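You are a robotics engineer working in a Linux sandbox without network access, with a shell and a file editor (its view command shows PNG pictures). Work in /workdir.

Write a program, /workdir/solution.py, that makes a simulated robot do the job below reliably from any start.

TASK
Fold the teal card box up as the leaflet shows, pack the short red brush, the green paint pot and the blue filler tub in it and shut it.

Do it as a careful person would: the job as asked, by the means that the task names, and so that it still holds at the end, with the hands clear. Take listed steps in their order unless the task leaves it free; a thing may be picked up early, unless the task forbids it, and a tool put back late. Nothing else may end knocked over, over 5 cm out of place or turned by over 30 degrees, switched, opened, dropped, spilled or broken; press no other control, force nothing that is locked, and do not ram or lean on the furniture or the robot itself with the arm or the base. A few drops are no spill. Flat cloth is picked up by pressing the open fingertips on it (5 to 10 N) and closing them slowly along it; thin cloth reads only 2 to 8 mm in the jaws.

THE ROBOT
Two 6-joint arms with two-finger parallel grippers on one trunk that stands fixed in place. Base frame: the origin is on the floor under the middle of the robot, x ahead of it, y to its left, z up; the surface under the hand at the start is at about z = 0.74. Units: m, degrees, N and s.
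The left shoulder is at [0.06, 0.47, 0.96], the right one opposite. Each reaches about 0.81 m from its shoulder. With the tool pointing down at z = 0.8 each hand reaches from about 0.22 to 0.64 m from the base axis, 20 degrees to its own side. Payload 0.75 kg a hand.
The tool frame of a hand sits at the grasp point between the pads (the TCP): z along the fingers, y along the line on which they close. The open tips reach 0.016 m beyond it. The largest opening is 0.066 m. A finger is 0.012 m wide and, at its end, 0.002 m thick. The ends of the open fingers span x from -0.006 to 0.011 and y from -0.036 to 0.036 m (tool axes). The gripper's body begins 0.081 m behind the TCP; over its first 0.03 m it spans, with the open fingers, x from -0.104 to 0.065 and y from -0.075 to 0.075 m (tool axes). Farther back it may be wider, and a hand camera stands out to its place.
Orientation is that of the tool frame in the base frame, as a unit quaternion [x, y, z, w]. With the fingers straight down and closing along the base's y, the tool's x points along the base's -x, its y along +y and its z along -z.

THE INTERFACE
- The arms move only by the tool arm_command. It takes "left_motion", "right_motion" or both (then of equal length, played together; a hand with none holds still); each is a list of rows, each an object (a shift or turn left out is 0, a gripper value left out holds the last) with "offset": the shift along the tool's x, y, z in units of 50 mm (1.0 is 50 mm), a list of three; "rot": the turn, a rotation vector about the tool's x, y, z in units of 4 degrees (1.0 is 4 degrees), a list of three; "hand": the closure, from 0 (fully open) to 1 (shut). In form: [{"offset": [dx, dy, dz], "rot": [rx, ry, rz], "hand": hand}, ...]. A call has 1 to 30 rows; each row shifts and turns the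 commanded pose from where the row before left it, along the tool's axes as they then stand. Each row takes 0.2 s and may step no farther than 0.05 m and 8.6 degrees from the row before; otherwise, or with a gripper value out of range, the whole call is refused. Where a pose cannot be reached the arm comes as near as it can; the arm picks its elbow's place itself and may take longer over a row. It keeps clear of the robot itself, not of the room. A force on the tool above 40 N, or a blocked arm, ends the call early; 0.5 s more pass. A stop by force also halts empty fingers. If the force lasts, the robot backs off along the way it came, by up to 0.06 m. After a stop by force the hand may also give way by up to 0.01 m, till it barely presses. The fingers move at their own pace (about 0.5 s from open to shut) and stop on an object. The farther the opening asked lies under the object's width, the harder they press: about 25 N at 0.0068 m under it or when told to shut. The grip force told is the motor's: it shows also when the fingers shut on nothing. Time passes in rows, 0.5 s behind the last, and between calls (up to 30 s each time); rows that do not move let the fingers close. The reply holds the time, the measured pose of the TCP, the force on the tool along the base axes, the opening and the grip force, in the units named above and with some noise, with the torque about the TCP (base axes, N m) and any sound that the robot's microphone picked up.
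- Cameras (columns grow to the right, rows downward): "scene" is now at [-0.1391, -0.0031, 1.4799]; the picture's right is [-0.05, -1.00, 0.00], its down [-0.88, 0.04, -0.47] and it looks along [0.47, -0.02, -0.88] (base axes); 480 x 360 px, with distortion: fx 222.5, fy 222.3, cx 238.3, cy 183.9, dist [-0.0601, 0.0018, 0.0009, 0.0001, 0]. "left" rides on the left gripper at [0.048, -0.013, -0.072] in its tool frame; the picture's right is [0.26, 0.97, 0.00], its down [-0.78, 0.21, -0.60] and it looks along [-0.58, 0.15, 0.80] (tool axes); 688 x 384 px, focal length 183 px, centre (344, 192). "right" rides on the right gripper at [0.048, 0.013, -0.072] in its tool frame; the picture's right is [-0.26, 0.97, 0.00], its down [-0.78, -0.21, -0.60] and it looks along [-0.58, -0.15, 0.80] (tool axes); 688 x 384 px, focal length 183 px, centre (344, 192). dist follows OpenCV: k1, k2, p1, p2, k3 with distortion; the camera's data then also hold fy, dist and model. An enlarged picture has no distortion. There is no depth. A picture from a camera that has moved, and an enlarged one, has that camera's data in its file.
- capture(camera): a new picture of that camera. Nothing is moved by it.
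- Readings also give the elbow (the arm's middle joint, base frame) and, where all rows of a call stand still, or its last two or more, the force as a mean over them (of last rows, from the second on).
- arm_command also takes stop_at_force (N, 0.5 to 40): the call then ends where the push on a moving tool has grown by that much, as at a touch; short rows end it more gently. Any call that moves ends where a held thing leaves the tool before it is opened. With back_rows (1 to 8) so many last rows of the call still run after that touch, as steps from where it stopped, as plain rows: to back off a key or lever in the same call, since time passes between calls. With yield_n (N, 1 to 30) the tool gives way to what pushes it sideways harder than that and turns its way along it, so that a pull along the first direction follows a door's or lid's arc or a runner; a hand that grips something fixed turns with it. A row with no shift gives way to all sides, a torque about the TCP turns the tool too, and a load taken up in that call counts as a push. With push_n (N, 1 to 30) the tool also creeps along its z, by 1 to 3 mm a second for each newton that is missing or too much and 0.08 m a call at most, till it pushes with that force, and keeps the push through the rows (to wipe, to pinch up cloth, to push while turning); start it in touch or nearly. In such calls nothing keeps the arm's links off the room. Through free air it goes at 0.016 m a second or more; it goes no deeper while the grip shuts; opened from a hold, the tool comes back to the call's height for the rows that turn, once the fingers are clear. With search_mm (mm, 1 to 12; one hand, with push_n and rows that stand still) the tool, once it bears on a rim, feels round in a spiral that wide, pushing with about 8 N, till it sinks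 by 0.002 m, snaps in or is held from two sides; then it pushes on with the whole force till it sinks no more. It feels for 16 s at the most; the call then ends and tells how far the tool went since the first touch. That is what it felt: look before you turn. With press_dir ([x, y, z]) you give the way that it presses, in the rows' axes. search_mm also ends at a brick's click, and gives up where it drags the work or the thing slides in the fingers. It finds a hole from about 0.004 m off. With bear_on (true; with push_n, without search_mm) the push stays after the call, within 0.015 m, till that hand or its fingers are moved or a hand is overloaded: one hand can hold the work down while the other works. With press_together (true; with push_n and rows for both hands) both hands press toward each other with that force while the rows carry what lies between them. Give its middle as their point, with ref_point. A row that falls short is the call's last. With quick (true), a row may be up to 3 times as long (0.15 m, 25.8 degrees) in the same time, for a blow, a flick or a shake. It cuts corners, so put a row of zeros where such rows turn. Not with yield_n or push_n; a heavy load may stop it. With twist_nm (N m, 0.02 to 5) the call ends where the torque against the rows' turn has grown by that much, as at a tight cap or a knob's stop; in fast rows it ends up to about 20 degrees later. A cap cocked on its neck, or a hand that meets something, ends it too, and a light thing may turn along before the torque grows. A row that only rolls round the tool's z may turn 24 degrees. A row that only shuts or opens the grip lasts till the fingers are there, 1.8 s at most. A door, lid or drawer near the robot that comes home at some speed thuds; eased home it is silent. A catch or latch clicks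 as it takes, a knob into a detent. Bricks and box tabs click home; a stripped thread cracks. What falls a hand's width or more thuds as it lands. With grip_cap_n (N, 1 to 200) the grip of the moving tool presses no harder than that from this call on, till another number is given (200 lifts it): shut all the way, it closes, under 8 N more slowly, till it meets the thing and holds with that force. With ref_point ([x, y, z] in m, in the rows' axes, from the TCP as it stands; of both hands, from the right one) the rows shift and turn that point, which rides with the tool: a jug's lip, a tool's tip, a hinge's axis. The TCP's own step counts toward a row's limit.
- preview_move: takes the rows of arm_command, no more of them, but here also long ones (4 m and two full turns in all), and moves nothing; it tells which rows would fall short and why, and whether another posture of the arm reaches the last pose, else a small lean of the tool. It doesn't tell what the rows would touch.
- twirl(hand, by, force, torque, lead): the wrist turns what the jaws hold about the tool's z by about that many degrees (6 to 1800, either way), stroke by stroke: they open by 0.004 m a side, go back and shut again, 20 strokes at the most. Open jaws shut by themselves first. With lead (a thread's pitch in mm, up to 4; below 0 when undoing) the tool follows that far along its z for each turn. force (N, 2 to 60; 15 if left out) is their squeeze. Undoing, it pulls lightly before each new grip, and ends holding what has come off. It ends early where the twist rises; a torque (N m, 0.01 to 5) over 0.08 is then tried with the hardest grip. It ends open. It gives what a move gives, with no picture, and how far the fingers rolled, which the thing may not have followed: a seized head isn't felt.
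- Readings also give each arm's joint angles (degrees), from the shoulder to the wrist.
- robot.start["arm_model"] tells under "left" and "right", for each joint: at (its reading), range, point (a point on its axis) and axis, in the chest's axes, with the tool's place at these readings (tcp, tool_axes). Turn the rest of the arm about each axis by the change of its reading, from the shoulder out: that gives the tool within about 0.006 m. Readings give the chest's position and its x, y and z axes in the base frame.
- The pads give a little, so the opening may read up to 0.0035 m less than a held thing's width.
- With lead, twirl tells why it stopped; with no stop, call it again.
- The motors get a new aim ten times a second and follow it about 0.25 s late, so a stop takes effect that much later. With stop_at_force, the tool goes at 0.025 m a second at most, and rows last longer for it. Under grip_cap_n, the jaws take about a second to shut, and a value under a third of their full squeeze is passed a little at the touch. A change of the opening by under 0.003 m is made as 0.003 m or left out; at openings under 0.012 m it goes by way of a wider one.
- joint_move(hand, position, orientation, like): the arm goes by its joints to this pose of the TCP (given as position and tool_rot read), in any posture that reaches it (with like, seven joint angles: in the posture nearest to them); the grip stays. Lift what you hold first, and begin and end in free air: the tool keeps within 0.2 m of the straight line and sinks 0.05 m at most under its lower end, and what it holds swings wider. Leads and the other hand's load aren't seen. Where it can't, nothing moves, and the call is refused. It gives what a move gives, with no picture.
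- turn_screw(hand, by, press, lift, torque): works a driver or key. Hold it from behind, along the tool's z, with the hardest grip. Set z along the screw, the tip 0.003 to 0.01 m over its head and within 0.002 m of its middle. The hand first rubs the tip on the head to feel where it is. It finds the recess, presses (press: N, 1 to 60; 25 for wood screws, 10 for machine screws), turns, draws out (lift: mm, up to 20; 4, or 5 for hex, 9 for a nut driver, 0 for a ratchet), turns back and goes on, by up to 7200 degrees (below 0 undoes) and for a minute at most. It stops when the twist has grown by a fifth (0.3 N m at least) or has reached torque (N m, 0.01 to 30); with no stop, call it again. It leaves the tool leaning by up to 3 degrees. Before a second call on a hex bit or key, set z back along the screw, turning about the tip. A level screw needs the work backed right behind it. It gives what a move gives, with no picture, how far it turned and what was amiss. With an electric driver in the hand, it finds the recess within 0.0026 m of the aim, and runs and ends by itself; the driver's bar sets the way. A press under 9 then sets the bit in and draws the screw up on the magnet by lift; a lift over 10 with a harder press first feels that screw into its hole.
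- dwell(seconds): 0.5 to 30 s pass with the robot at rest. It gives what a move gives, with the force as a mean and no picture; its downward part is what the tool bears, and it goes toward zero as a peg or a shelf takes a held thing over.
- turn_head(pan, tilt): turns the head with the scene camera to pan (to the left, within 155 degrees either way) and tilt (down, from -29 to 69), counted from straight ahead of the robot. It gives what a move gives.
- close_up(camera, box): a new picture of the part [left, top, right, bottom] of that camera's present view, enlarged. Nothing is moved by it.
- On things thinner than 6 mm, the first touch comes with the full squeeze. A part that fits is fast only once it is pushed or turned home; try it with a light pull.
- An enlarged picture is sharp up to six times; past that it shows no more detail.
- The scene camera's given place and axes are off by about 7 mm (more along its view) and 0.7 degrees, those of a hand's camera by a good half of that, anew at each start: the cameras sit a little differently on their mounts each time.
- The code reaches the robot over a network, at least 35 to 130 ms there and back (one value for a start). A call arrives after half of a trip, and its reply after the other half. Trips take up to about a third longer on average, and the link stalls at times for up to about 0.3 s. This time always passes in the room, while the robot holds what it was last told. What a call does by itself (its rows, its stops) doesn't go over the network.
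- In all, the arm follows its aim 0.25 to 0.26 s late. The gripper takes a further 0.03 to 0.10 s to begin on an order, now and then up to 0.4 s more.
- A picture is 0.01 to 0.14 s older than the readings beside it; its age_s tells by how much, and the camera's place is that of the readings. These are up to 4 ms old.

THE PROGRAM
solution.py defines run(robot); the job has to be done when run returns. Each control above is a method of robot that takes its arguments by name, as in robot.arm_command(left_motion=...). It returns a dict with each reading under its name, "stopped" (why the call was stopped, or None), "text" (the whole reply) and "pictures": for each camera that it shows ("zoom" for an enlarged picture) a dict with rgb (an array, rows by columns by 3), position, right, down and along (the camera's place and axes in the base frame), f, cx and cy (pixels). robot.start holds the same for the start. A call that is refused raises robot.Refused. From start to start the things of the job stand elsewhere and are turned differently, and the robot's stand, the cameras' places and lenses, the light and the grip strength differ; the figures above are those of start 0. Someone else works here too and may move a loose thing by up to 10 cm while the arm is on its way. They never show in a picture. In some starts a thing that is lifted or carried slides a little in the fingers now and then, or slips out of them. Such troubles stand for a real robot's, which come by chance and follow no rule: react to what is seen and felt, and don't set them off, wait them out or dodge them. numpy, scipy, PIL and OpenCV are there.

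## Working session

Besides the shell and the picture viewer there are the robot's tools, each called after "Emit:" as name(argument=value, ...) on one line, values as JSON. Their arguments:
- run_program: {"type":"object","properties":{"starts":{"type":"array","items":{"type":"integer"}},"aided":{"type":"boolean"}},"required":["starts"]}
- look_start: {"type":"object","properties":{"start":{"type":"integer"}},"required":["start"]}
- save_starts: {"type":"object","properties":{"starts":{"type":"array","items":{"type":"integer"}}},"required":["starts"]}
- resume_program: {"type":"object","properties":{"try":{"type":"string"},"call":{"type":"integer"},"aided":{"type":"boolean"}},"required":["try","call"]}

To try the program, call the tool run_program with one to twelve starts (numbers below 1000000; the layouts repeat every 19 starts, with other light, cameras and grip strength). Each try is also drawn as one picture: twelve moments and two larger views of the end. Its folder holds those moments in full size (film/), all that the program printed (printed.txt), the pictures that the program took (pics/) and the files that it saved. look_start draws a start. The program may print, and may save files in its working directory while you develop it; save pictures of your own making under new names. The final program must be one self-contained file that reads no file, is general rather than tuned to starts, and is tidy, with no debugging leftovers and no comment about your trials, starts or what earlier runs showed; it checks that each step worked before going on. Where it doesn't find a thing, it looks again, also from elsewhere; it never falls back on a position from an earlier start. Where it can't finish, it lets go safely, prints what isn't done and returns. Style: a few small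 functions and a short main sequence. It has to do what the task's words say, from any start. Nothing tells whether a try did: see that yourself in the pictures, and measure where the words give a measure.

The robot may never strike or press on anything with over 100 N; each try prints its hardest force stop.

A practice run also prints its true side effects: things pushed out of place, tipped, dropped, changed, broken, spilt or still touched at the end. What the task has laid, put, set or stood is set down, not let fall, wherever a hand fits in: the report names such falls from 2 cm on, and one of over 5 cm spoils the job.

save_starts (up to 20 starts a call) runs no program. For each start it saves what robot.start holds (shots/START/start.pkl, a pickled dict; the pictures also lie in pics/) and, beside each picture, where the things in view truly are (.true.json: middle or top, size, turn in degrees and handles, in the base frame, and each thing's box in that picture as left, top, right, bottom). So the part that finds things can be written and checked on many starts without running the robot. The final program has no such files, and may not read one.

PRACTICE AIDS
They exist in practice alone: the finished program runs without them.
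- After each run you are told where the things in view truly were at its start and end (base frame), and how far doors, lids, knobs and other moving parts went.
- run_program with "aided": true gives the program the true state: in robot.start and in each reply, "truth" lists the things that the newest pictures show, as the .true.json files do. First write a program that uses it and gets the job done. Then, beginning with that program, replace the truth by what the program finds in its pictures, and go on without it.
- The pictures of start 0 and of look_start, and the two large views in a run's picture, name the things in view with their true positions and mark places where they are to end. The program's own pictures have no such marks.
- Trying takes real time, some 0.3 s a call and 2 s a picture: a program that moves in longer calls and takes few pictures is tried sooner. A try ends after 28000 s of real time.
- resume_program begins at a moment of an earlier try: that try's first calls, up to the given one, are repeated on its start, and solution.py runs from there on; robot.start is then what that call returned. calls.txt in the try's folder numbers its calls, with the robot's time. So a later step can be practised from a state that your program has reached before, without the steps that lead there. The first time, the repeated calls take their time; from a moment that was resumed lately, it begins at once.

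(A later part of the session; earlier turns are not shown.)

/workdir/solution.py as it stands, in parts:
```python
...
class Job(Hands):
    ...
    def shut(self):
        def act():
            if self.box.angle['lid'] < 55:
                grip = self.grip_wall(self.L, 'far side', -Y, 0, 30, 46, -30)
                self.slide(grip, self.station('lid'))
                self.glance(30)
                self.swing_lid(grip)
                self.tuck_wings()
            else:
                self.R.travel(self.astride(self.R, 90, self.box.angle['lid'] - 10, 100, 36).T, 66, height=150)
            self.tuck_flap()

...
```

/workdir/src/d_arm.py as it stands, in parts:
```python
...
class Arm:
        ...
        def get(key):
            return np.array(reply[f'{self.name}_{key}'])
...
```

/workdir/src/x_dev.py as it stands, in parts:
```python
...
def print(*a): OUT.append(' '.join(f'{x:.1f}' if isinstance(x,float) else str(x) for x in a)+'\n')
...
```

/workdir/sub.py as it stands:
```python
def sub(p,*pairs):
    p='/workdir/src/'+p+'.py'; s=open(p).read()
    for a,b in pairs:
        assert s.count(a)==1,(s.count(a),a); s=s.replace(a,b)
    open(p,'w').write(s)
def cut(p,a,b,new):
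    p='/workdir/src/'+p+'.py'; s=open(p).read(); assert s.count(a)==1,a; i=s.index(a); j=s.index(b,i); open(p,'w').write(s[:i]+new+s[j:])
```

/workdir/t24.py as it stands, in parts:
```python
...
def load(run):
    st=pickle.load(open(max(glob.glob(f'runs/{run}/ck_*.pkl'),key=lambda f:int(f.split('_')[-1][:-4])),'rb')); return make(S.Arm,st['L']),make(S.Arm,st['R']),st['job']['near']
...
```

```bash
cd /workdir && rm -rf old/src_071 && cp -r src old/src_071 && ./bi 071; ./sm 071 | cut -c1-700
```

```text
start150:  |3: 27 |4: 27 |5: |8: |9: 24 |10: 29 |11: 28 DONE
start157:  |3: 25 |4: 28 |5: |8: |9: 26 |10: 23 |11: 26 DONE
start200:  |3: 25 |4: 24 |5: |8: |9: 29 |10: 24 |11: 29 DONE
start206:  |3: 26 |4: 25 |5: |8: |9: 27 |10: 24 |11: 28 DONE
start207:  |3: 28 |4: 26 |5: |8: |9: 29 |10: 24 |11: 29 DONE
start212:  |3: 26 |4: 31 |5: |8: |9: 26 |10: 26 |11: 30 DONE
start213:  |3: 26 |4: 23 |5: |8: |9: 25 |10: 26 |11: 30 DONE
start214:  S |3: 23 |4: 26 |5: |8: |9: 27 |10: 23 |11: 28 DONE
start215:  |3: 27 |4: 25 |5: |8: |9: 29 |10: 24 |11: 29 DONE
start216:  |3: 27 |4: 23 |5: |8: |9: 26 |10: 26 |11: 26 DONE
start217:  |3: 25 |4: 24 S 60 |5: |8: |9: 25 |10: 25 |11: 29 DONE
start218:  |3: 25 |4: 26 |5: |8: |9: 27 |10: 26 |11: 31 DONE
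#### runs/071_start150
1(6.6)  2(32.9)
    pin height -0.0
    pin height 0.1 3(126.4)
    pin height 1.4 fS=89(88) fF=-19(-17) fB=-21(-17);  4(190.1)
    pin height 1.6
    pin height 1.9 nS=88(89) nF=-20(-20) nB=-18(-20);  5(271.2)
    pin height 0.6 fF=86(87) nF=87(89);  6(344.8)
    pin height 0.8 F=48(48);  7(391.5)
    pin height 0.4 F=87(89);  8(442.6) fB=91(90) nB=89(88);  9(514.9)
    pin height 1.6 fW=6(63); fW=66(63);  10(597.2)
    pin height 1.7 nW=60(61); nW=57(61);  11(680.9)
    pin height 1.7 FL=83(83);  12(752.7) L=0(0) B=42(42);  13(812.2)  14(836.7)  15(860.2)  16(883.1) L=87(92) B=97(90);
    ALL DONE box [345.7  -4.7  -0.3] [-0.1 -0.5 -9. ] F=89 T=83 I=96 B=90 L=92? FL=88 fS=89? fF=90 fB=90 fW=88? nS 
#### runs/071_start157
1(5.7)  2(35.9)
    pin height -0.8
    pin height -1.0 3(175.3)
    pin height 0.8 fS=94(93) fF=-37(-34) fB=-37(-34);  4(241.8)
    pin height 0.8
    pin height 0.7 nS=86(87) nF=-13(-13) nB=-13(-13);  5(324.4)
    pin height 0.3 fF=85(88) nF=84(88);  6(398.3)
    pin height 0.5 F=48(48);  7(445.7)
    pin height 0.2 F=87(89);  8(491.9) fB=92(90) nB=89(88);  9(564.1)
    pin height 0.6 fW=61(60); fW=63(60);  10(648.2)
    pin height 0.4 nW=59(64); nW=59(64);  11(732.0)
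    pin height 0.3 FL=80(82);  12(806.2) L=0(0) B=44(42);  13(865.2)  14(890.4)  15(913.5)  16(935.8) L=87(92) B=98(90);
    ALL DONE box [342.   -9.   -0.3] [-0.1 -0.4 -7.3] F=89 T=82 I=97 B=90 L=92 FL=89 fS=90? fF=90 fB=90 fW=88? nS= 
#### runs/071_start200
1(6.0)  2(32.2)
    hand sees red brush None yaw -93.3 nod 13.1
    pin height -1.0
    [73] look err [-0.4  0.9 -0.1] moved [13.5 -7.6 -1.4]
    pin height 0.9 3(174.7)
    pin height 0.4 fS=90(89) fF=-22(-19) fB=-23(-19);  4(235.8)
    pin height 0.8
    pin height 1.6 nS=88(89) nF=-19(-20) nB=-19(-20);  5(314.1)
    pin height 0.2 fF=95(86) nF=86(89);  6(388.1)
    pin height 0.1 F=48(48);  7(434.0)
    pin height 0.2 F=86(89);  8(477.9) fB=92(90) nB=92(89);  9(548.6)
    pin height 0.3 fW=16(61); fW=60(61);  10(630.1)
    pin height 0.8 nW=58(61); nW=57(61);  11(712.4)
    pin height 0.4 FL=83(83);  12(784.6) L=0(0) B=44(42);  13(842.5)  14(866.6)  15(889.4)  16(911.4) L=90(92) B=94(90);
    ALL DONE box [342.3 -13.3  -0.3] [-0.   0.3 -8.3] F=89 T=84 I=95 B=90 L=92 FL=89 fS=89? fF=90 fB=90 fW=88? nS= 
#### runs/071_start206
1(6.0)  2(35.8)
    pin height -0.9
    pin height 1.5
    [76] look err [ 0.6 -0.  -0. ] moved [ 36.5  -2.9 -11.4]
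    pin height -0.8
    pin height 1.2
    [92] look err [ 0.7 -0.1 -0.1] moved [22.   5.1 -6.3] 3(201.0)
    pin height 0.7 fS=89(87) fF=-16(-13) fB=-15(-13);  4(260.4)
    pin height 0.8
    pin height 1.8 nS=87(88) nF=-15(-15) nB=-15(-15);  5(341.0)
    pin height -0.1 fF=84(86) nF=86(88);  6(416.4)
    pin height -0.1 F=48(49);  7(462.8)
    pin height -0.2 F=88(90);  8(506.8) fB=90(89) nB=87(88);  9(578.1)
    pin height 0.8 fW=60(58); fW=60(58);  10(657.6)
    pin height 1.3 nW=58(62); nW=57(62);  11(739.6)
    pin height 1.1 FL=80(85);  12(810.6) L=0(0) B=44(42);  13(868.8)  14(893.2)  15(915.7)  16(937.3)
    [489] look err [-2.  -6.1 -0.1] moved [-0.5  1.2  0. ]
    [501] look err [ 2.   0.8 -0. ] moved [-13.1  23.6  12.7]
    shutting the lid: the far wing is outside L=57(53) B=87(90); L=98(91) B=87(90);
    ALL DONE box [321.   -6.3  -0.3] [-0.1  0.   0. ] F=89 T=83 I=96 B=90 L=91 FL=90 fS=89? fF=90 fB=90 fW=88? nS= 
#### runs/071_start207
1(6.3)  2(32.3)
    pin height 0.7
    pin height 0.2 3(125.5)
    pin height 1.1 fS=88(88) fF=-20(-17) fB=-21(-17);  4(190.8)
    pin height 1.4
    pin height 1.7 nS=88(87) nF=-13(-14) nB=-14(-14);  5(270.5)
    pin height 0.1 fF=83(85) nF=86(88);  6(344.1)
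    pin height 0.2 F=45(47);  7(390.5)
    pin height 0.3 F=87(89);  8(434.9) fB=89(88) nB=90(89);  9(505.8)
    pin height 1.0 fW=9(64); fW=66(64);  10(588.3)
    pin height 1.6 nW=61(64); nW=61(64);  11(671.2)
    pin height 1.2 FL=83(84);  12(742.5) L=0(0) B=44(42);  13(801.5)  14(826.8)  15(850.7)  16(873.5) L=90(91) B=94(90);
    ALL DONE box [352.   -1.4  -0.4] [ -0.
    0.3 -11.4] F=89 T=83 I=96 B=90 L=91? FL=90 fS=89? fF=90 fB=90 fW=88? 
#### runs/071_start212
1(6.2)  2(36.6)
    pin height -0.6
    pin height -0.1
    [65] look err [-0.6 -0.2 -0. ] moved [24.5 -2.3 -8.4]
    pin height -1.1
    pin height -0.1
    [81] look err [-0.3 -0.3 -0. ] moved [16.1  3.2 -4.3] 3(191.1)
    pin height 0.2 fS=95(94) fF=-39(-38) fB=-42(-38);  4(255.7)
    pin height 0.4
    pin height 0.4 nS=84(86) nF=-11(-10) nB=-10(-10);  5(333.6)
    pin height 0.2 fF=88(90) nF=84(86);  6(407.9)
    pin height 0.3 F=45(48);  7(454.3)
    pin height 0.4 F=87(90);  8(501.2) fB=94(92) nB=88(86);  9(573.3)
    pin height 0.1 fW=15(62); fW=63(62);  10(655.8)
    pin height 0.1 nW=105(61); nW=57(61);  11(725.2)
    pin height -0.1 FL=83(85);  12(786.4) L=-1(0) B=44(42);  13(846.0)  14(871.8)  15(896.1)  16(918.6)
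    [466] look err [ 0.3 -6.2 -0.9] moved [ 3.6  2.7 -0.9] L=94(92) B=103(91);
    ALL DONE box [376.1 -22.9  -0.3] [ -0.1  -0.2 -11.4] F=89 T=82 I=97 B=91 L=92 FL=89 fS=90? fF=90 fB=91 fW=88 n 
#### runs/071_start213
1(6.2)  2(32.0)
    pin height -0.7
    pin height -0.0
    [49] look err [-0.1 -0.4 -0.1] moved [17.8 -0.6 -5.2] 3(125.8)
    pin height 0.3 fS=91(90) fF=-27(-22) fB=-24(-22);  4(188.4)
    pin height 0.5
    pin height 0.6 nS=89(90) nF=-25(-25) nB=-23(-25);  5(266.1)
    pin height 0.6 fF=95(87) nF=87(89);  6(338.3)
    pin height 0.6 F=47(47);  7(384.1)
    pin height 0.6 F=90(89);  8(429.1) fB=92(92) nB=87(89);  9(499.4)
    pin height 0.0 fW=15(59); fW=60(59);  10(581.1)
    pin height 0.2 nW=59(63); nW=59(63);  11(662.2)
    pin height 0.1 FL=82(88);  12(733.6)
    [387] look err [ 0.8 -5.6 -0.8] moved [ 0.1 -0.1 -0.1] L=0(-0) B=44(41);  13(791.0)
    [389] look err [ 0.8 -5.6 -0.8] moved [-0.  0.  0.] 14(855.5)  15(877.2)  16(899.1) L=88(92) B=95(91);
    ALL DONE box [352.  -22.9  -0.3] [ -0.1   0.1 -10. ] F=89 T=83 I=96 B=91 L=92 FL=89 fS=90? fF=90 fB=91 fW=88?  
#### runs/071_start214
1(5.7)  2(33.2)
    pin height -0.7
    STOPPED 67 stopped in row 4 (right hand): the force on the tool passed its limit at 40 N (the readings are fro
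    laying the blank ready: a move fell short: stopped in row 4 (right hand): the force on the tool passed its lim
    pin height -1.2
    pin height -1.7 3(185.2)
    pin height 1.0 fS=92(91) fF=-28(-26) fB=-27(-26);  4(250.6)
    pin height 1.2
    pin height 1.7 nS=86(87) nF=-14(-13) nB=-13(-13);  5(334.2)
    pin height 0.1 fF=86(88) nF=84(87);  6(408.0)
    pin height -0.2 F=48(48);  7(455.0)
    pin height 0.1 F=90(89);  8(500.7) fB=90(88) nB=90(88);  9(572.0)
    pin height 1.0 fW=9(61); fW=63(61);  10(655.2)
    pin height 1.8 nW=57(62); nW=57(62);  11(741.0)
    pin height 1.3 FL=83(89);  12(813.5) L=3(-0) B=40(41);  13(872.1)  14(897.1)  15(920.2)  16(942.4)
    [501] look err [ 0.8 -0.5  0.2] moved [11.1 13.  -2.3]
    [505] look err [2.3 1.5 0. ] moved [ 9.3 13.5  2.5] L=89(92) B=96(90);
    ALL DONE box [364.7  -8.7  -0.3] [ -0.1   0.1 -11.9] F=89 T=82 I=97 B=90 L=92 FL=89 fS=89? fF=90 fB=90 fW=88?  
#### runs/071_start215
1(5.8)  2(32.8)
    pin height 0.7
    [55] look err [-0.1  0.3 -0.1] moved [ 21.9 -15.4  -2.7]
    pin height -1.5 3(150.0)
    pin height 0.3 fS=90(89) fF=-22(-21) fB=-24(-22);  4(217.3)
    pin height 0.3
    pin height 0.8 nS=88(88) nF=-17(-17) nB=-17(-17);  5(300.5)
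    pin height 0.2 fF=83(86) nF=85(88);  6(376.1)
    pin height -0.0 F=47(48);  7(424.0)
    pin height 0.1 F=87(89);  8(470.6) fB=91(89) nB=90(88);  9(543.7)
    pin height -0.0 fW=12(60); fW=63(60);  10(627.7)
    pin height 0.4 nW=59(63); nW=60(63);  11(712.4)
    pin height -0.1 FL=85(88);  12(786.0) L=0(-0) B=44(40);  13(845.8)  14(872.4)  15(896.2)  16(919.1)
    [463] look err [-3.4 -5.9 -0.5] moved [-0.7  0.4 -0.3] L=90(91) B=94(90);
    ALL DONE box [338.   -7.7  -0.3] [-0.1 -0.3 -8.6] F=89 T=83 I=96 B=90 L=91 FL=89 fS=90? fF=90 fB=90 fW=88? nS= 
#### runs/071_start216
1(6.0)  2(32.4)
    pin height 0.6
    pin height -0.9 3(172.3)
    pin height 1.1 fS=91(91) fF=-30(-27) fB=-30(-27);  4(236.6)
    pin height 1.2
    pin height 1.9 nS=93(92) nF=-31(-34) nB=-34(-34);  5(318.7)
    pin height 0.9 fF=84(87) nF=84(89);  6(393.7)
    pin height 0.8 F=46(48);  7(441.7)
    pin height 0.8 F=86(89);  8(488.0) fB=92(90) nB=93(90);  9(562.4)
    pin height 1.1 fW=9(63); fW=63(63);  10(646.3)
    pin height 1.8 nW=63(64); nW=63(64);  11(731.0)
    pin height 1.3 FL=85(85);  12(803.9) L=-1(0) B=44(42);  13(864.3)  14(890.2)  15(914.4)  16(937.7)
    [486] look err [ 3.1  0.9 -0. ] moved [ 5.6 14.5 -0.3] L=91(92) B=90(90);
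    ALL DONE box [342.1   2.8  -0.3] [-0.1  0.1 -9.9] F=89 T=84 I=95 B=90 L=92? FL=89 fS=90? fF=90 fB=90 fW=88? nS 
#### runs/071_start217
1(5.7)  2(31.6)
    pin height 0.9
    pin height -0.5 3(145.2)
    pin height 0.6 fS=94(93) fF=-35(-33) fB=-36(-33);  4(208.7)
    pin height 0.6
    pin height 1.2
    STOPPED 153 stopped in row 12 (left hand): the force on the tool passed its limit at 40 N (the readings are fr
    folding the near side up: a move fell short: stopped in row 12 (left hand): the force on the tool passed its l nS=18(20) nF=0(0) nB=3(0); nS=9(20);
    pin height 1.3 nS=88(88) nF=-18(-18) nB=-17(-18);  5(333.5)
    pin height 0.4 fF=86(88) nF=87(89);  6(407.8)
    pin height 0.5 F=46(47);  7(453.2)
    pin height 0.3 F=87(89);  8(496.9) fB=91(90) nB=90(89);  9(566.6)
    pin height 0.5 fW=15(61); fW=63(61);  10(648.4)
    pin height 0.6 nW=59(61); nW=57(61);  11(729.6)
    pin height 0.3 FL=85(86);  12(801.6) L=0(0) B=42(42);  13(859.6)  14(886.3)  15(909.2)  16(930.9) L=91(92) B=94(90);
    ALL DONE box [328.9  -6.2  -0.3] [-0.   0.2 -7.3] F=89 T=83 I=96 B=90 L=92 FL=89 fS=90? fF=90 fB=90 fW=88? nS= 
#### runs/071_start218
1(5.8)  2(31.8)
    pin height -0.7
    [76] look err [ 0.3  0.8 -0. ] moved [-10.5 -11.
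    4.5]
    pin height -0.8 3(177.3)
    pin height 1.4 fS=89(88) fF=-18(-15) fB=-15(-15);  4(238.7)
    pin height 1.5
    pin height 1.9 nS=88(89) nF=-22(-22) nB=-22(-22);  5(318.5)
    pin height 0.7 fF=85(87) nF=85(88);  6(393.2)
    pin height 0.7 F=48(48);  7(439.4)
    pin height 0.6 F=90(89);  8(483.9) fB=91(89) nB=90(89);  9(554.0)
    pin height 1.5 fW=62(60); fW=63(60);  10(635.5)
    pin height 1.9 nW=58(62); nW=57(62);  11(716.4)
    pin height 1.6 FL=79(84);  12(788.5) L=0(0) B=44(42);  13(846.1)  14(870.2)  15(892.3)  16(913.6) L=89(92) B=95(90);
    ALL DONE box [342.  -14.2  -0.4] [ -0.1  -0.1 -10.7] F=89 T=82 I=97 B=90 L=92 FL=89 fS=89? fF=90 fB=90 fW=88?  
```

```bash
cd /workdir && sed -n '/== 16/,$p' runs/071_start206/out.txt | cut -c1-210; echo; grep -B6 -A3 "^STOPPED.*force" runs/071_start214/out.txt runs/071_start217/out.txt | cut -c18-220; cat > t37.py <<'E'
import pickle,sys,numpy as np
for r in sys.argv[1:]:
    st,log=pickle.load(open(f'runs/{r}/log.pkl','rb')); last={}; o=[]
    for n,f,k,d in log:
        for t in d.get('truth',[]) or []:
            if t['name']=='leaflet':
                c=np.array(t['centre'][:2])*1000; key=c[1]<-250
                if key in last and np.linalg.norm(c-last[key][0])>0.9: o.append(f"{last[key][1]}-{n}(st{d['tag']}) {(c-last[key][0]).round().tolist()}")
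                last[key]=c,n
    print(r,o)
E
python3 t37.py 071_start150 071_start207 071_start157 071_start214 071_start218
```

```text
== 16 shutting the lid t 937.3
[487] . gripped box [339.4  13.9  -0.1] [0.1 0.  1.1] fS=89 | gap 1.8 err [-2.9 -1.  -1.1] F [ 1.  0. -2.]
[489] look err [-2.  -6.1 -0.1] moved [-0.5  1.2  0. ]
[492] . swung box [330.4 -31.4  -0.3] [ -0.1  -0.1 -13.8] B=91 L=31 FL=85 fW=57 nW=62? | gap 66.0 err [-1.2  1.   0.9] F [-1. -2.  1.]
[498] . lid (1, 38, 18, 1, 11) box [334.6 -15.5   0.3] [-0.   0.2 -8.8] B=90 L=32 FL=85 fW=92 nW=126 | gap 66.0 err [ 2.7 -1.   1.8] F [-12.   1.  -2.]
span 153.5
[499] . lid (4, 64, 36, 2, 0) box [317.2 -16.8  -0.1] [-0.   0.1 -0.3] B=91? L=59 FL=85 fW=87 nW=119 | gap 66.0 err [ 1.1 -1.8 -2.4] F [ 0.  2. -2.]
[501] look err [ 2.   0.8 -0. ] moved [-13.1  23.6  12.7]
shutting the lid: the far wing is outside
[508] measured L=57(53) B=87(90) at [328.5 -11.4] -1.1
[511] . lid (3, 73, 36, 3) box [320.5  -6.3  -0.3] [-0.  -0.2 -0.3] B=91 L=72 FL=85 fW=87 nW=86? | gap 66.0 err [ 0.8  0.2 -0. ] F [-0.  1. -3.]
[513] . prongs box [320.6  -6.2  -0.5] [ 0.1 -0.3 -0.4] B=92? L=72 FL=110 fW=87 nW=87 | gap 49.8 err [-0.5 -0.1  0.3] F [-4.  4.  6.]
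[515] . lid (4, 80, 36, 4) box [321.   -6.3  -0.3] [ 0.1 -0.2 -0.1] B=92? L=80 FL=123 fW=87 nW=87 | gap 66.0 err [ 0.4 -2.2 -1.1] F [ 1.  3. -5.]
[517] . lid (4, 90, 36, 4) box [321.   -6.5  -0.3] [-0.1 -0.1 -0. ] B=91 L=90 FL=90 fW=87 nW=87? | gap 66.0 err [ 0.7 -2.1 -1.2] F [ 3.  5. -7.]
[519] . lid (4, 82, 42, 0) box [321.   -6.2  -0.3] [-0.1 -0.1 -0. ] B=90 L=91 FL=90 fW=88 nW=87? | gap 66.0 err [1.3 0.6 2.1] F [-1. -2.  1.]
[525] measured L=98(91) B=87(90) at [329.2  -7.9] -0.1
ALL DONE box [321.   -6.3  -0.3] [-0.1  0.   0. ] F=89 T=83 I=96 B=90 L=91 FL=90 fS=89? fF=90 fB=90 fW=88? nS=89? nF=90 nB=90 nW=87?
end t 1056.0 calls 526

/out.txt-  == 2 putting the blue tub aside t 70.1
/out.txt-hand sees blue tub [-2.8 -0.4  0. ] yaw 0.0 nod 19.0
/out.txt-[53] . grip box [ 285.2 -248.7   -0.4] [ -0.    0.  -19.1]  | gap 48.2 err [-0.9 -1.5 -0.7] F [-4.  3.  5.]
/out.txt-[58] . down box [ 285.3 -248.7   -0.4] [  0.   -0.  -19.1]  | gap 48.2 err [-1.5 -0.2 -1.1] F [-2.  1.  5.]
/out.txt-pin height -0.7
/out.txt-[66] . pinned box [ 285.2 -248.7    0.2] [  0.1   0.3 -19.1]  | gap 50.0 err [-4.2 -2.2  0.1] F [  5.  -1. -20.]
/out.txt:STOPPED 67 stopped in row 4 (right hand): the force on the tool passed its limit at 40 N (the readings are from after the stop); the commanded pose is now the measured one
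/out.txt-TEXT 67 stopped in row 4 (right hand): the force on the tool passed its limit at 40 N (the readings are from after the stop); the commanded pose is now the measured one
/out.txt-laying the blank ready: a move fell short: stopped in row 4 (right hand): the force on the tool passed its limit at 40 N (the readings are from after the stop); the commanded pose is now the mea
/out.txt-pin height -1.2

/out.txt-[146] . pried box [391.5 -72.3  -0.1] [ 0.1 -0.1 -5.8] nS=5 | gap 63.7 err [ 0.9 -2.1  0.6] F [12.  3. -5.]
/out.txt-[147] . up 14 [42.6  9.4] box [391.8 -72.3  -0.1] [ 0.1 -0.  -5.6] nS=14 | gap 63.7 err [ 1.  -2.  -3.5] F [13.  5.  1.]
/out.txt-[148] . more 30 [40.7 16.3] box [391.9 -72.3  -0. ] [ 0.1  0.1 -5.5] nS=24 | gap 63.7 err [-0.3 -2.4 -4.2] F [13.  5. -1.]
/out.txt-[148] . held 24 [40.7 16.3] box [391.9 -72.3  -0. ] [ 0.1  0.1 -5.5] nS=24 | gap 63.7 err [-0.3 -2.4 -4.2] F [13.  5. -1.]
/out.txt-[150] . off box [392.  -72.2  -0.1] [ 0.1 -0.  -5.6] nS=7 | gap 61.8 err [ 0.6 -0.9 -0.5] F [-1. -1.  1.]
/out.txt-[152] . under box [392.2 -72.2  -0.2] [ 0.1 -0.1 -5.3] nS=7 | gap 60.5 err [-0.7 -0.7 -0. ] F [ 9.  0. -2.]
/out.txt:STOPPED 153 stopped in row 12 (left hand): the force on the tool passed its limit at 40 N (the readings are from after the stop); the commanded pose is now the measured one
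/out.txt-TEXT 153 stopped in row 12 (left hand): the force on the tool passed its limit at 40 N (the readings are from after the stop); the commanded pose is now the measured one
/out.txt-folding the near side up: a move fell short: stopped in row 12 (left hand): the force on the tool passed its limit at 40 N (the readings are from after the stop); the commanded pose is now the m
/out.txt-[158] measured nS=18(20) nF=0(0) nB=3(0) at [405.2 -78.6] -3.1
071_start150 ['114-124(st4) [7.0, -2.0]', '125-147(st4) [1.0, 0.0]']
071_start207 ['114-124(st4) [4.0, -1.0]', '125-146(st4) [1.0, 0.0]']
071_start157 ['156-178(st4) [2.0, 0.0]']
071_start214 ['150-162(st4) [2.0, 0.0]', '163-185(st4) [1.0, -1.0]']
071_start218 ['145-155(st4) [1.0, 0.0]', '158-180(st4) [2.0, 0.0]']
```

```bash
cd /workdir && ./v 071_start206 4 0.7 16 prongs
```

```text
runs/071_start206 12
```

View /workdir/pics/m.png

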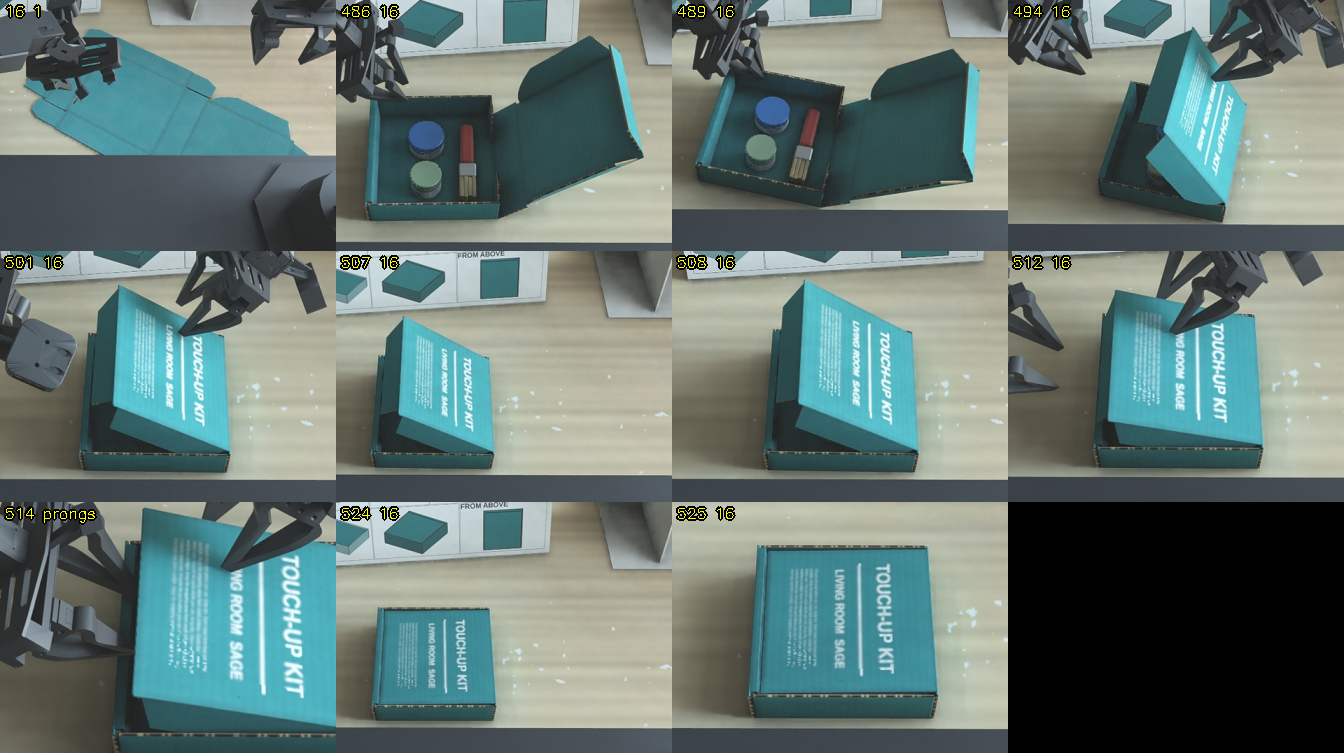

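```bash
cd /workdir && cat > e.py <<'E'
from sub import *
sub('g_job',("if self.box.angle['lid'] < 55:","if self.box.angle['lid'] < 45:"))
E
python3 e.py; ./mk final; wc -l solution.py; awk 'length>128' solution.py | wc -l; grep -n "dev\|truth\|pickle\|open(" solution.py; cp solution.py old/final_072.py; rm -rf old/src_072; cp -r src old/src_072
```

```text
1486 solution.py
0
```

Emit:
run_program(starts=[219,220,221,222,223,224,225,226,227,228,229,230])

```text
start 219: the program ran to its end; ended at 1016 s after 510 calls; force stops 0; side effects: none; picture: runs/072_start219/film.png
truly, at the start (base frame, m): teal card box middle [0.355, -0.221, 0.741], turned -177.0 degrees; short red brush middle [0.45, 0.161, 0.748], turned 87.0 degrees; teal card box inside top [0.355, -0.222, 0.743], turned -177.0 degrees; green paint pot middle [0.294, 0.062, 0.757], turned 168.0 degrees; blue filler tub middle [0.485, 0.038, 0.754], turned -136.0 degrees; teal card box front wall middle [0.349, -0.111, 0.741], turned to -0.0 degrees (shut 90.0, open 0.0); teal card box left side middle [0.464, -0.215, 0.741], turned to 0.0 degrees (shut 90.0, open 0.0); teal card box wall top middle [0.347, -0.086, 0.741], turned to -0.0 degrees (shut 90.0, open 0.0); teal card box left front ear middle [0.457, -0.103, 0.741], turned to -0.0 degrees (shut 90.0, open 0.0); teal card box inner wall middle [0.346, -0.06, 0.741], turned to 0.0 degrees (shut 90.0, open 0.0); teal card box right side middle [0.246, -0.226, 0.741], turned to 0.0 degrees (shut 90.0, open 0.0); teal card box back wall middle [0.36, -0.33, 0.741], turned to -0.0 degrees (shut 90.0, open 0.0); teal card box right front ear middle [0.24, -0.115, 0.741], turned to -0.0 degrees (shut 90.0, open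 0.0); teal card box left back ear middle [0.469, -0.323, 0.741], turned to 0.0 degrees (shut 90.0, open 0.0); teal card box right back ear middle [0.252, -0.335, 0.741], turned to 0.0 degrees (shut 90.0, open 0.0); teal card box lid middle [0.366, -0.433, 0.741], turned to 0.0 degrees (shut 90.0, open 0.0)
truly, at the end (base frame, m): teal card box middle [0.352, -0.014, 0.741], turned 171.0 degrees; short red brush middle [0.341, -0.058, 0.751], turned 169.0 degrees; teal card box inside top [0.351, -0.016, 0.743], turned 171.0 degrees; green paint pot middle [0.317, 0.001, 0.76], turned -143.0 degrees; blue filler tub middle [0.386, -0.007, 0.757], turned -146.0 degrees; teal card box back wall middle [0.338, -0.099, 0.764], turned to 90.5 degrees (shut 90.0, open 0.0); teal card box left back ear middle [0.398, -0.106, 0.764], turned to 90.0 degrees (shut 90.0, open 0.0); teal card box right back ear middle [0.278, -0.086, 0.764], turned to 90.0 degrees (shut 90.0, open 0.0); teal card box wall top middle [0.365, 0.068, 0.787], turned to 82.7 degrees (shut 90.0, open 0.0); teal card box front wall middle [0.366, 0.072, 0.764], turned to 89.4 degrees (shut 90.0, open 0.0); teal card box inner wall middle [0.365, 0.065, 0.765], turned to 96.3 degrees (shut 90.0, open 0.0); leaflet middle [0.676, -0.48, 0.873], turned 90.0 degrees; teal card box lid flap middle [0.364, 0.061, 0.762], turned to 88.6 degrees (shut 90.0, open 0.0); teal card box lid middle [0.351, -0.018, 0.783], turned to 91.8 degrees (shut 90.0, open 0.0); teal card box left lid wing middle [0.433, -0.03, 0.766], turned to 87.6 degrees (shut 90.0, open 0.0)
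truly, parts that move: teal card box front wall turns from 90 (shut) to 0 (open) degrees: -0 at the start, -0.1 to 90.6 on the way, 89.4 at the end; teal card box left side turns from 90 (shut) to 0 (open) degrees: 0 at the start, 0 to 146 on the way, 89.7 at the end; teal card box wall top turns from 90 (shut) to 0 (open) degrees: -0 at the start, -0 to 98.5 on the way, 82.7 at the end; teal card box left front ear turns from 90 (shut) to 0 (open) degrees: -0 at the start, -27.7 to 145.4 on the way, 89.6 at the end; teal card box inner wall turns from 90 (shut) to 0 (open) degrees: 0 at the start, 0 to 108.4 on the way, 96.3 at the end; teal card box right side turns from 90 (shut) to 0 (open) degrees: 0 at the start, 0 to 153.3 on the way, 90 at the end; teal card box back wall turns from 90 (shut) to 0 (open) degrees: -0 at the start, -0.2 to 90.6 on the way, 90.5 at the end; teal card box right front ear turns from 90 (shut) to 0 (open) degrees: -0 at the start, -54.5 to 153.8 on the way, 89.6 at the end
The box is folded, packed and shut.

start 220: the program ran to its end; ended at 975 s after 477 calls; force stops 0; side effects: none; picture: runs/072_start220/film.png
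truly, at the start (base frame, m): teal card box middle [0.326, -0.176, 0.741], turned -176.0 degrees; short red brush middle [0.307, 0.168, 0.748], turned -147.0 degrees; teal card box inside top [0.326, -0.177, 0.743], turned -176.0 degrees; green paint pot middle [0.398, 0.083, 0.757], turned 74.0 degrees; blue filler tub middle [0.35, 0.255, 0.754], turned -4.0 degrees; teal card box front wall middle [0.317, -0.067, 0.741], turned to -0.0 degrees (shut 90.0, open 0.0); teal card box wall top middle [0.315, -0.041, 0.741], turned to -0.0 degrees (shut 90.0, open 0.0); teal card box inner wall middle [0.313, -0.015, 0.741], turned to 0.0 degrees (shut 90.0, open 0.0); teal card box left front ear middle [0.426, -0.056, 0.741], turned to -0.0 degrees (shut 90.0, open 0.0); teal card box left side middle [0.434, -0.167, 0.741], turned to 0.0 degrees (shut 90.0, open 0.0); teal card box right front ear middle [0.208, -0.072, 0.741], turned to -0.0 degrees (shut 90.0, open 0.0); leaflet middle [0.621, 0.101, 0.873], turned -85.0 degrees; teal card box right side middle [0.217, -0.184, 0.741], turned to 0.0 degrees (shut 90.0, open 0.0); teal card box back wall middle [0.334, -0.284, 0.741], turned to -0.0 degrees (shut 90.0, open 0.0); teal card box left back ear middle [0.442, -0.276, 0.741], turned to 0.0 degrees (shut 90.0, open 0.0); teal card box right back ear middle [0.225, -0.292, 0.741], turned to 0.0 degrees (shut 90.0, open 0.0)
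truly, at the end (base frame, m): teal card box middle [0.345, -0.02, 0.741], turned 171.0 degrees; teal card box inside top [0.345, -0.022, 0.743], turned 171.0 degrees; green paint pot middle [0.312, 0.0, 0.76], turned 68.0 degrees; blue filler tub middle [0.383, -0.013, 0.757], turned -14.0 degrees; leaflet middle [0.626, -0.43, 0.873], turned 90.0 degrees; teal card box back wall middle [0.331, -0.105, 0.764], turned to 90.5 degrees (shut 90.0, open 0.0); teal card box right back ear middle [0.271, -0.092, 0.764], turned to 90.0 degrees (shut 90.0, open 0.0); teal card box wall top middle [0.359, 0.062, 0.787], turned to 81.5 degrees (shut 90.0, open 0.0); teal card box front wall middle [0.359, 0.065, 0.764], turned to 89.4 degrees (shut 90.0, open 0.0); teal card box inner wall middle [0.358, 0.058, 0.765], turned to 97.5 degrees (shut 90.0, open 0.0); teal card box lid flap middle [0.357, 0.055, 0.762], turned to 88.6 degrees (shut 90.0, open 0.0); teal card box lid middle [0.344, -0.025, 0.783], turned to 91.8 degrees (shut 90.0, open 0.0); teal card box left lid wing middle [0.426, -0.036, 0.766], turned to 87.6 degrees (shut 90.0, open 0.0); teal card box left side middle [0.431, -0.034, 0.764], turned to 89.4 degrees (shut 90.0, open 0.0)
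truly, parts that move: teal card box front wall turns from 90 (shut) to 0 (open) degrees: -0 at the start, -0.1 to 90.5 on the way, 89.4 at the end; teal card box wall top turns from 90 (shut) to 0 (open) degrees: -0 at the start, -0 to 97.8 on the way, 81.5 at the end; teal card box inner wall turns from 90 (shut) to 0 (open) degrees: 0 at the start, 0 to 108.1 on the way, 97.5 at the end; teal card box left front ear turns from 90 (shut) to 0 (open) degrees: -0 at the start, -42.6 to 145.6 on the way, 89.6 at the end; teal card box left side turns from 90 (shut) to 0 (open) degrees: 0 at the start, 0 to 150.2 on the way, 89.4 at the end; teal card box right front ear turns from 90 (shut) to 0 (open) degrees: -0 at the start, -29.8 to 149.4 on the way, 89.6 at the end; teal card box right side turns from 90 (shut) to 0 (open) degrees: 0 at the start, 0 to 147.1 on the way, 88.8 at the end; teal card box back wall turns from 90 (shut) to 0 (open) degrees: -0 at the start, -0.2 to 90.6 on the way, 90.5 at the end
The box is folded, packed and shut.

start 221: the program ran to its end; ended at 982 s after 494 calls; force stops 0; side effects: none; picture: runs/072_start221/film.png
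truly, at the start (base frame, m): teal card box middle [0.364, -0.127, 0.741], turned 154.0 degrees; short red brush middle [0.439, 0.121, 0.748], turned -178.0 degrees; teal card box inside top [0.363, -0.129, 0.743], turned 154.0 degrees; green paint pot middle [0.318, 0.134, 0.757], turned 29.0 degrees; blue filler tub middle [0.498, 0.192, 0.754], turned -92.0 degrees; teal card box inner wall middle [0.434, 0.017, 0.741], turned to 0.0 degrees (shut 90.0, open 0.0); teal card box right front ear middle [0.315, 0.021, 0.741], turned to -0.0 degrees (shut 90.0, open 0.0); teal card box wall top middle [0.423, -0.005, 0.741], turned to -0.0 degrees (shut 90.0, open 0.0); teal card box right side middle [0.266, -0.079, 0.741], turned to 0.0 degrees (shut 90.0, open 0.0); teal card box front wall middle [0.412, -0.029, 0.741], turned to -0.0 degrees (shut 90.0, open 0.0); teal card box back wall middle [0.316, -0.225, 0.741], turned to -0.0 degrees (shut 90.0, open 0.0); teal card box left side middle [0.462, -0.175, 0.741], turned to 0.0 degrees (shut 90.0, open 0.0); teal card box right back ear middle [0.219, -0.177, 0.741], turned to 0.0 degrees (shut 90.0, open 0.0); teal card box left front ear middle [0.511, -0.074, 0.741], turned to -0.0 degrees (shut 90.0, open 0.0); teal card box left back ear middle [0.415, -0.272, 0.741], turned to 0.0 degrees (shut 90.0, open 0.0); leaflet middle [0.65, -0.025, 0.873], turned -90.0 degrees
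truly, at the end (base frame, m): teal card box middle [0.347, 0.01, 0.741], turned 176.0 degrees; green paint pot middle [0.309, 0.025, 0.76], turned 25.0 degrees; leaflet middle [0.626, -0.48, 0.873], turned 90.0 degrees; teal card box wall top middle [0.354, 0.093, 0.787], turned to 82.5 degrees (shut 90.0, open 0.0); teal card box front wall middle [0.354, 0.097, 0.764], turned to 89.4 degrees (shut 90.0, open 0.0); teal card box inner wall middle [0.353, 0.089, 0.765], turned to 96.5 degrees (shut 90.0, open 0.0); teal card box back wall middle [0.341, -0.076, 0.764], turned to 90.5 degrees (shut 90.0, open 0.0); teal card box lid flap middle [0.353, 0.086, 0.764], turned to 89.5 degrees (shut 90.0, open 0.0); teal card box right back ear middle [0.28, -0.068, 0.764], turned to 90.0 degrees (shut 90.0, open 0.0); teal card box right side middle [0.261, 0.016, 0.764], turned to 89.2 degrees (shut 90.0, open 0.0); teal card box right lid wing middle [0.265, 0.014, 0.767], turned to 87.5 degrees (shut 90.0, open 0.0)
truly, parts that move: teal card box inner wall turns from 90 (shut) to 0 (open) degrees: 0 at the start, 0 to 106.2 on the way, 96.5 at the end; teal card box right front ear turns from 90 (shut) to 0 (open) degrees: -0 at the start, -30.8 to 150.6 on the way, 89.6 at the end; teal card box wall top turns from 90 (shut) to 0 (open) degrees: -0 at the start, -0 to 98.4 on the way, 82.5 at the end; teal card box right side turns from 90 (shut) to 0 (open) degrees: 0 at the start, 0 to 147.3 on the way, 89.2 at the end; teal card box front wall turns from 90 (shut) to 0 (open) degrees: -0 at the start, -0 to 90.6 on the way, 89.4 at the end; teal card box back wall turns from 90 (shut) to 0 (open) degrees: -0 at the start, -0.2 to 90.6 on the way, 90.5 at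 the end; teal card box left side turns from 90 (shut) to 0 (open) degrees: 0 at the start, 0 to 148.7 on the way, 89.2 at the end; teal card box right back ear turns from 90 (shut) to 0 (open) degrees: 0 at the start, -30.7 to 150.9 on the way, 90 at the end
The box is folded, packed and shut.

start 222: the program ran to its end; ended at 849 s after 439 calls; force stops 0; side effects: none; picture: runs/072_start222/film.png
truly, at the start (base frame, m): teal card box middle [0.373, -0.129, 0.741], turned 176.0 degrees; short red brush middle [0.351, 0.24, 0.748], turned -40.0 degrees; teal card box inside top [0.373, -0.13, 0.743], turned 176.0 degrees; green paint pot middle [0.451, 0.106, 0.757], turned -49.0 degrees; blue filler tub middle [0.454, 0.214, 0.754], turned 169.0 degrees; teal card box inner wall middle [0.383, 0.032, 0.741], turned to 0.0 degrees (shut 90.0, open 0.0); teal card box right side middle [0.264, -0.122, 0.741], turned to 0.0 degrees (shut 90.0, open 0.0); teal card box right front ear middle [0.271, -0.01, 0.741], turned to -0.0 degrees (shut 90.0, open 0.0); teal card box wall top middle [0.381, 0.006, 0.741], turned to -0.0 degrees (shut 90.0, open 0.0); teal card box front wall middle [0.379, -0.02, 0.741], turned to -0.0 degrees (shut 90.0, open 0.0); leaflet middle [0.628, 0.066, 0.873], turned -84.0 degrees; teal card box right back ear middle [0.257, -0.23, 0.741], turned to 0.0 degrees (shut 90.0, open 0.0); teal card box back wall middle [0.366, -0.238, 0.741], turned to -0.0 degrees (shut 90.0, open 0.0); teal card box left front ear middle [0.488, -0.024, 0.741], turned to -0.0 degrees (shut 90.0, open 0.0); teal card box left side middle [0.482, -0.135, 0.741], turned to 0.0 degrees (shut 90.0, open 0.0); teal card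 box left back ear middle [0.475, -0.244, 0.741], turned to 0.0 degrees (shut 90.0, open 0.0)
truly, at the end (base frame, m): teal card box middle [0.361, 0.193, 0.741], turned 166.0 degrees; short red brush middle [0.392, 0.32, 0.748], turned -10.0 degrees; teal card box inside top [0.36, 0.191, 0.743], turned 166.0 degrees; green paint pot middle [0.268, 0.277, 0.757], turned -31.0 degrees; blue filler tub middle [0.483, 0.283, 0.754], turned 160.0 degrees; teal card box wall top middle [0.381, 0.274, 0.787], turned to 82.0 degrees (shut 90.0, open 0.0); teal card box front wall middle [0.382, 0.277, 0.764], turned to 89.4 degrees (shut 90.0, open 0.0); teal card box inner wall middle [0.38, 0.27, 0.765], turned to 97.0 degrees (shut 90.0, open 0.0); teal card box right side middle [0.276, 0.214, 0.764], turned to 88.9 degrees (shut 90.0, open 0.0); teal card box left side middle [0.444, 0.172, 0.764], turned to 90.1 degrees (shut 90.0, open 0.0); teal card box right back ear middle [0.28, 0.126, 0.764], turned to 88.0 degrees (shut 90.0, open 0.0); leaflet middle [0.626, -0.43, 0.873], turned 90.0 degrees; teal card box back wall middle [0.335, 0.092, 0.755], turned to 38.1 degrees (shut 90.0, open 0.0); teal card box left back ear middle [0.399, 0.096, 0.764], turned to 88.1 degrees (shut 90.0, open 0.0); teal card box lid flap middle [0.301, -0.042, 0.883], turned to 86.1 degrees (shut 90.0, open 0.0); teal card box right lid wing middle [0.229, 0.04, 0.832], turned to 60.4 degrees (shut 90.0, open 0.0)
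truly, parts that move: teal card box inner wall turns from 90 (shut) to 0 (open) degrees: 0 at the start, 0 to 108.2 on the way, 97 at the end; teal card box right side turns from 90 (shut) to 0 (open) degrees: 0 at the start, 0 to 146.6 on the way, 88.9 at the end; teal card box right front ear turns from 90 (shut) to 0 (open) degrees: -0 at the start, -27.9 to 150.4 on the way, 89.6 at the end; teal card box wall top turns from 90 (shut) to 0 (open) degrees: -0 at the start, -0 to 98.3 on the way, 82 at the end; teal card box front wall turns from 90 (shut) to 0 (open) degrees: -0 at the start, -0.1 to 90.5 on the way, 89.4 at the end; teal card box right back ear turns from 90 (shut) to 0 (open) degrees: 0 at the start, -27.9 to 150.1 on the way, 88 at the end; teal card box back wall turns from 90 (shut) to 0 (open) degrees: -0 at the start, -0.5 to 41.8 on the way, 38.1 at the end; teal card box left front ear turns from 90 (shut) to 0 (open) degrees: -0 at the start, -48.2 to 145.7 on the way, 89.6 at the end
packing the red brush: seeing the box
packing the red brush: seeing the box
packing the red brush: seeing the box
packing the red brush: seeing the box
Not done: packing the red brush, and all that comes after it.

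start 223: the program ran to its end; ended at 991 s after 494 calls; force stops 0; side effects: none; picture: runs/072_start223/film.png
truly, at the start (base frame, m): teal card box middle [0.42, -0.146, 0.741], turned 179.0 degrees; short red brush middle [0.347, 0.243, 0.748], turned 152.0 degrees; teal card box inside top [0.42, -0.148, 0.743], turned 179.0 degrees; green paint pot middle [0.54, 0.153, 0.757], turned 14.0 degrees; blue filler tub middle [0.32, 0.125, 0.754], turned -90.0 degrees; teal card box right side middle [0.311, -0.144, 0.741], turned to 0.0 degrees (shut 90.0, open 0.0); teal card box back wall middle [0.418, -0.255, 0.741], turned to -0.0 degrees (shut 90.0, open 0.0); teal card box right back ear middle [0.309, -0.253, 0.741], turned to 0.0 degrees (shut 90.0, open 0.0); teal card box front wall middle [0.422, -0.037, 0.741], turned to -0.0 degrees (shut 90.0, open 0.0); teal card box left side middle [0.529, -0.148, 0.741], turned to 0.0 degrees (shut 90.0, open 0.0); teal card box right front ear middle [0.313, -0.033, 0.741], turned to -0.0 degrees (shut 90.0, open 0.0); teal card box left back ear middle [0.527, -0.257, 0.741], turned to 0.0 degrees (shut 90.0, open 0.0); teal card box wall top middle [0.422, -0.011, 0.741], turned to -0.0 degrees (shut 90.0, open 0.0); teal card box lid middle [0.416, -0.359, 0.741], turned to 0.0 degrees (shut 90.0, open 0.0); teal card box inner wall middle [0.422, 0.014, 0.741], turned to 0.0 degrees (shut 90.0, open 0.0); teal card box right lid wing middle [0.317, -0.361, 0.741], turned to 0.0 degrees (shut 90.0, open 0.0)
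truly, at the end (base frame, m): teal card box middle [0.329, 0.001, 0.741], turned 175.0 degrees; short red brush middle [0.323, -0.045, 0.751], turned 174.0 degrees; teal card box inside top [0.329, -0.001, 0.743], turned 175.0 degrees; green paint pot middle [0.292, 0.02, 0.76], turned 9.0 degrees; teal card box wall top middle [0.336, 0.084, 0.787], turned to 82.5 degrees (shut 90.0, open 0.0); teal card box front wall middle [0.336, 0.087, 0.764], turned to 89.4 degrees (shut 90.0, open 0.0); teal card box inner wall middle [0.336, 0.08, 0.765], turned to 96.6 degrees (shut 90.0, open 0.0); teal card box back wall middle [0.321, -0.086, 0.764], turned to 90.5 degrees (shut 90.0, open 0.0); teal card box lid flap middle [0.335, 0.077, 0.763], turned to 89.0 degrees (shut 90.0, open 0.0); teal card box right back ear middle [0.261, -0.077, 0.764], turned to 90.0 degrees (shut 90.0, open 0.0); leaflet middle [0.676, -0.38, 0.873], turned 90.0 degrees; teal card box lid middle [0.328, -0.004, 0.784], turned to 91.3 degrees (shut 90.0, open 0.0)
truly, parts that move: teal card box right side turns from 90 (shut) to 0 (open) degrees: 0 at the start, 0 to 150 on the way, 89.3 at the end; teal card box back wall turns from 90 (shut) to 0 (open) degrees: -0 at the start, -0.3 to 90.6 on the way, 90.5 at the end; teal card box right back ear turns from 90 (shut) to 0 (open) degrees: 0 at the start, -42.4 to 146.7 on the way, 90 at the end; teal card box front wall turns from 90 (shut) to 0 (open) degrees: -0 at the start, -0.1 to 90.2 on the way, 89.4 at the end; teal card box left side turns from 90 (shut) to 0 (open) degrees: 0 at the start, 0 to 147.8 on the way, 89.3 at the end; teal card box right front ear turns from 90 (shut) to 0 (open) degrees: -0 at the start, -42.4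 to 148.6 on the way, 89.6 at the end; teal card box left back ear turns from 90 (shut) to 0 (open) degrees: 0 at the start, -33 to 150.6 on the way, 90 at the end; teal card box wall top turns from 90 (shut) to 0 (open) degrees: -0 at the start, -0 to 98 on the way, 82.5 at the end
The box is folded, packed and shut.

start 224: the program ran to its end; ended at 991 s after 492 calls; force stops 0; side effects: none; picture: runs/072_start224/film.png
truly, at the start (base frame, m): teal card box middle [0.304, -0.222, 0.741], turned -180.0 degrees; short red brush middle [0.445, 0.223, 0.748], turned -140.0 degrees; teal card box inside top [0.304, -0.224, 0.743], turned -180.0 degrees; green paint pot middle [0.389, 0.054, 0.757], turned -138.0 degrees; blue filler tub middle [0.291, 0.141, 0.754], turned -22.0 degrees; teal card box left side middle [0.413, -0.221, 0.741], turned to 0.0 degrees (shut 90.0, open 0.0); teal card box inner wall middle [0.302, -0.062, 0.741], turned to 0.0 degrees (shut 90.0, open 0.0); teal card box back wall middle [0.304, -0.331, 0.741], turned to -0.0 degrees (shut 90.0, open 0.0); teal card box left back ear middle [0.413, -0.33, 0.741], turned to 0.0 degrees (shut 90.0, open 0.0); teal card box wall top middle [0.302, -0.087, 0.741], turned to -0.0 degrees (shut 90.0, open 0.0); teal card box front wall middle [0.303, -0.113, 0.741], turned to -0.0 degrees (shut 90.0, open 0.0); teal card box left front ear middle [0.412, -0.109, 0.741], turned to -0.0 degrees (shut 90.0, open 0.0); teal card box right side middle [0.194, -0.223, 0.741], turned to 0.0 degrees (shut 90.0, open 0.0); teal card box right back ear middle [0.196, -0.332, 0.741], turned to 0.0 degrees (shut 90.0, open 0.0); teal card box lid middle [0.305, -0.435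, 0.741], turned to 0.0 degrees (shut 90.0, open 0.0); teal card box left lid wing middle [0.405, -0.438, 0.741], turned to 0.0 degrees (shut 90.0, open 0.0)
truly, at the end (base frame, m): teal card box middle [0.325, 0.007, 0.741], turned 173.0 degrees; teal card box inside top [0.325, 0.005, 0.743], turned 173.0 degrees; green paint pot middle [0.289, 0.025, 0.76], turned -146.0 degrees; leaflet middle [0.626, -0.48, 0.873], turned 90.0 degrees; teal card box wall top middle [0.335, 0.089, 0.787], turned to 83.0 degrees (shut 90.0, open 0.0); teal card box front wall middle [0.336, 0.093, 0.764], turned to 89.4 degrees (shut 90.0, open 0.0); teal card box back wall middle [0.314, -0.079, 0.764], turned to 90.5 degrees (shut 90.0, open 0.0); teal card box inner wall middle [0.335, 0.086, 0.765], turned to 96.0 degrees (shut 90.0, open 0.0); teal card box lid flap middle [0.334, 0.082, 0.762], turned to 88.6 degrees (shut 90.0, open 0.0); teal card box right back ear middle [0.254, -0.068, 0.764], turned to 90.0 degrees (shut 90.0, open 0.0); teal card box right side middle [0.239, 0.018, 0.764], turned to 89.7 degrees (shut 90.0, open 0.0); teal card box lid middle [0.324, 0.002, 0.783], turned to 91.8 degrees (shut 90.0, open 0.0); teal card box right lid wing middle [0.242, 0.015, 0.766], turned to 87.6 degrees (shut 90.0, open 0.0)
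truly, parts that move: teal card box left side turns from 90 (shut) to 0 (open) degrees: 0 at the start, 0 to 149.3 on the way, 89.6 at the end; teal card box inner wall turns from 90 (shut) to 0 (open) degrees: 0 at the start, 0 to 108.6 on the way, 96 at the end; teal card box back wall turns from 90 (shut) to 0 (open) degrees: -0 at the start, -0.4 to 90.6 on the way, 90.5 at the end; teal card box left back ear turns from 90 (shut) to 0 (open) degrees: 0 at the start, -39.2 to 151.4 on the way, 90 at the end; teal card box wall top turns from 90 (shut) to 0 (open) degrees: -0 at the start, -0 to 98.1 on the way, 83 at the end; teal card box front wall turns from 90 (shut) to 0 (open) degrees: -0 at the start, -0.1 to 90 on the way, 89.4 at the end; teal card box left front ear turns from 90 (shut) to 0 (open) degrees: -0 at the start, -39.3 to 144.9 on the way, 89.6 at the end; teal card box right side turns from 90 (shut) to 0 (open) degrees: 0 at the start, 0 to 151.2 on the way, 89.7 at the end
The box is folded, packed and shut.

start 225: the program ran to its end; ended at 1030 s after 502 calls; force stops 0; side effects: none; picture: runs/072_start225/film.png
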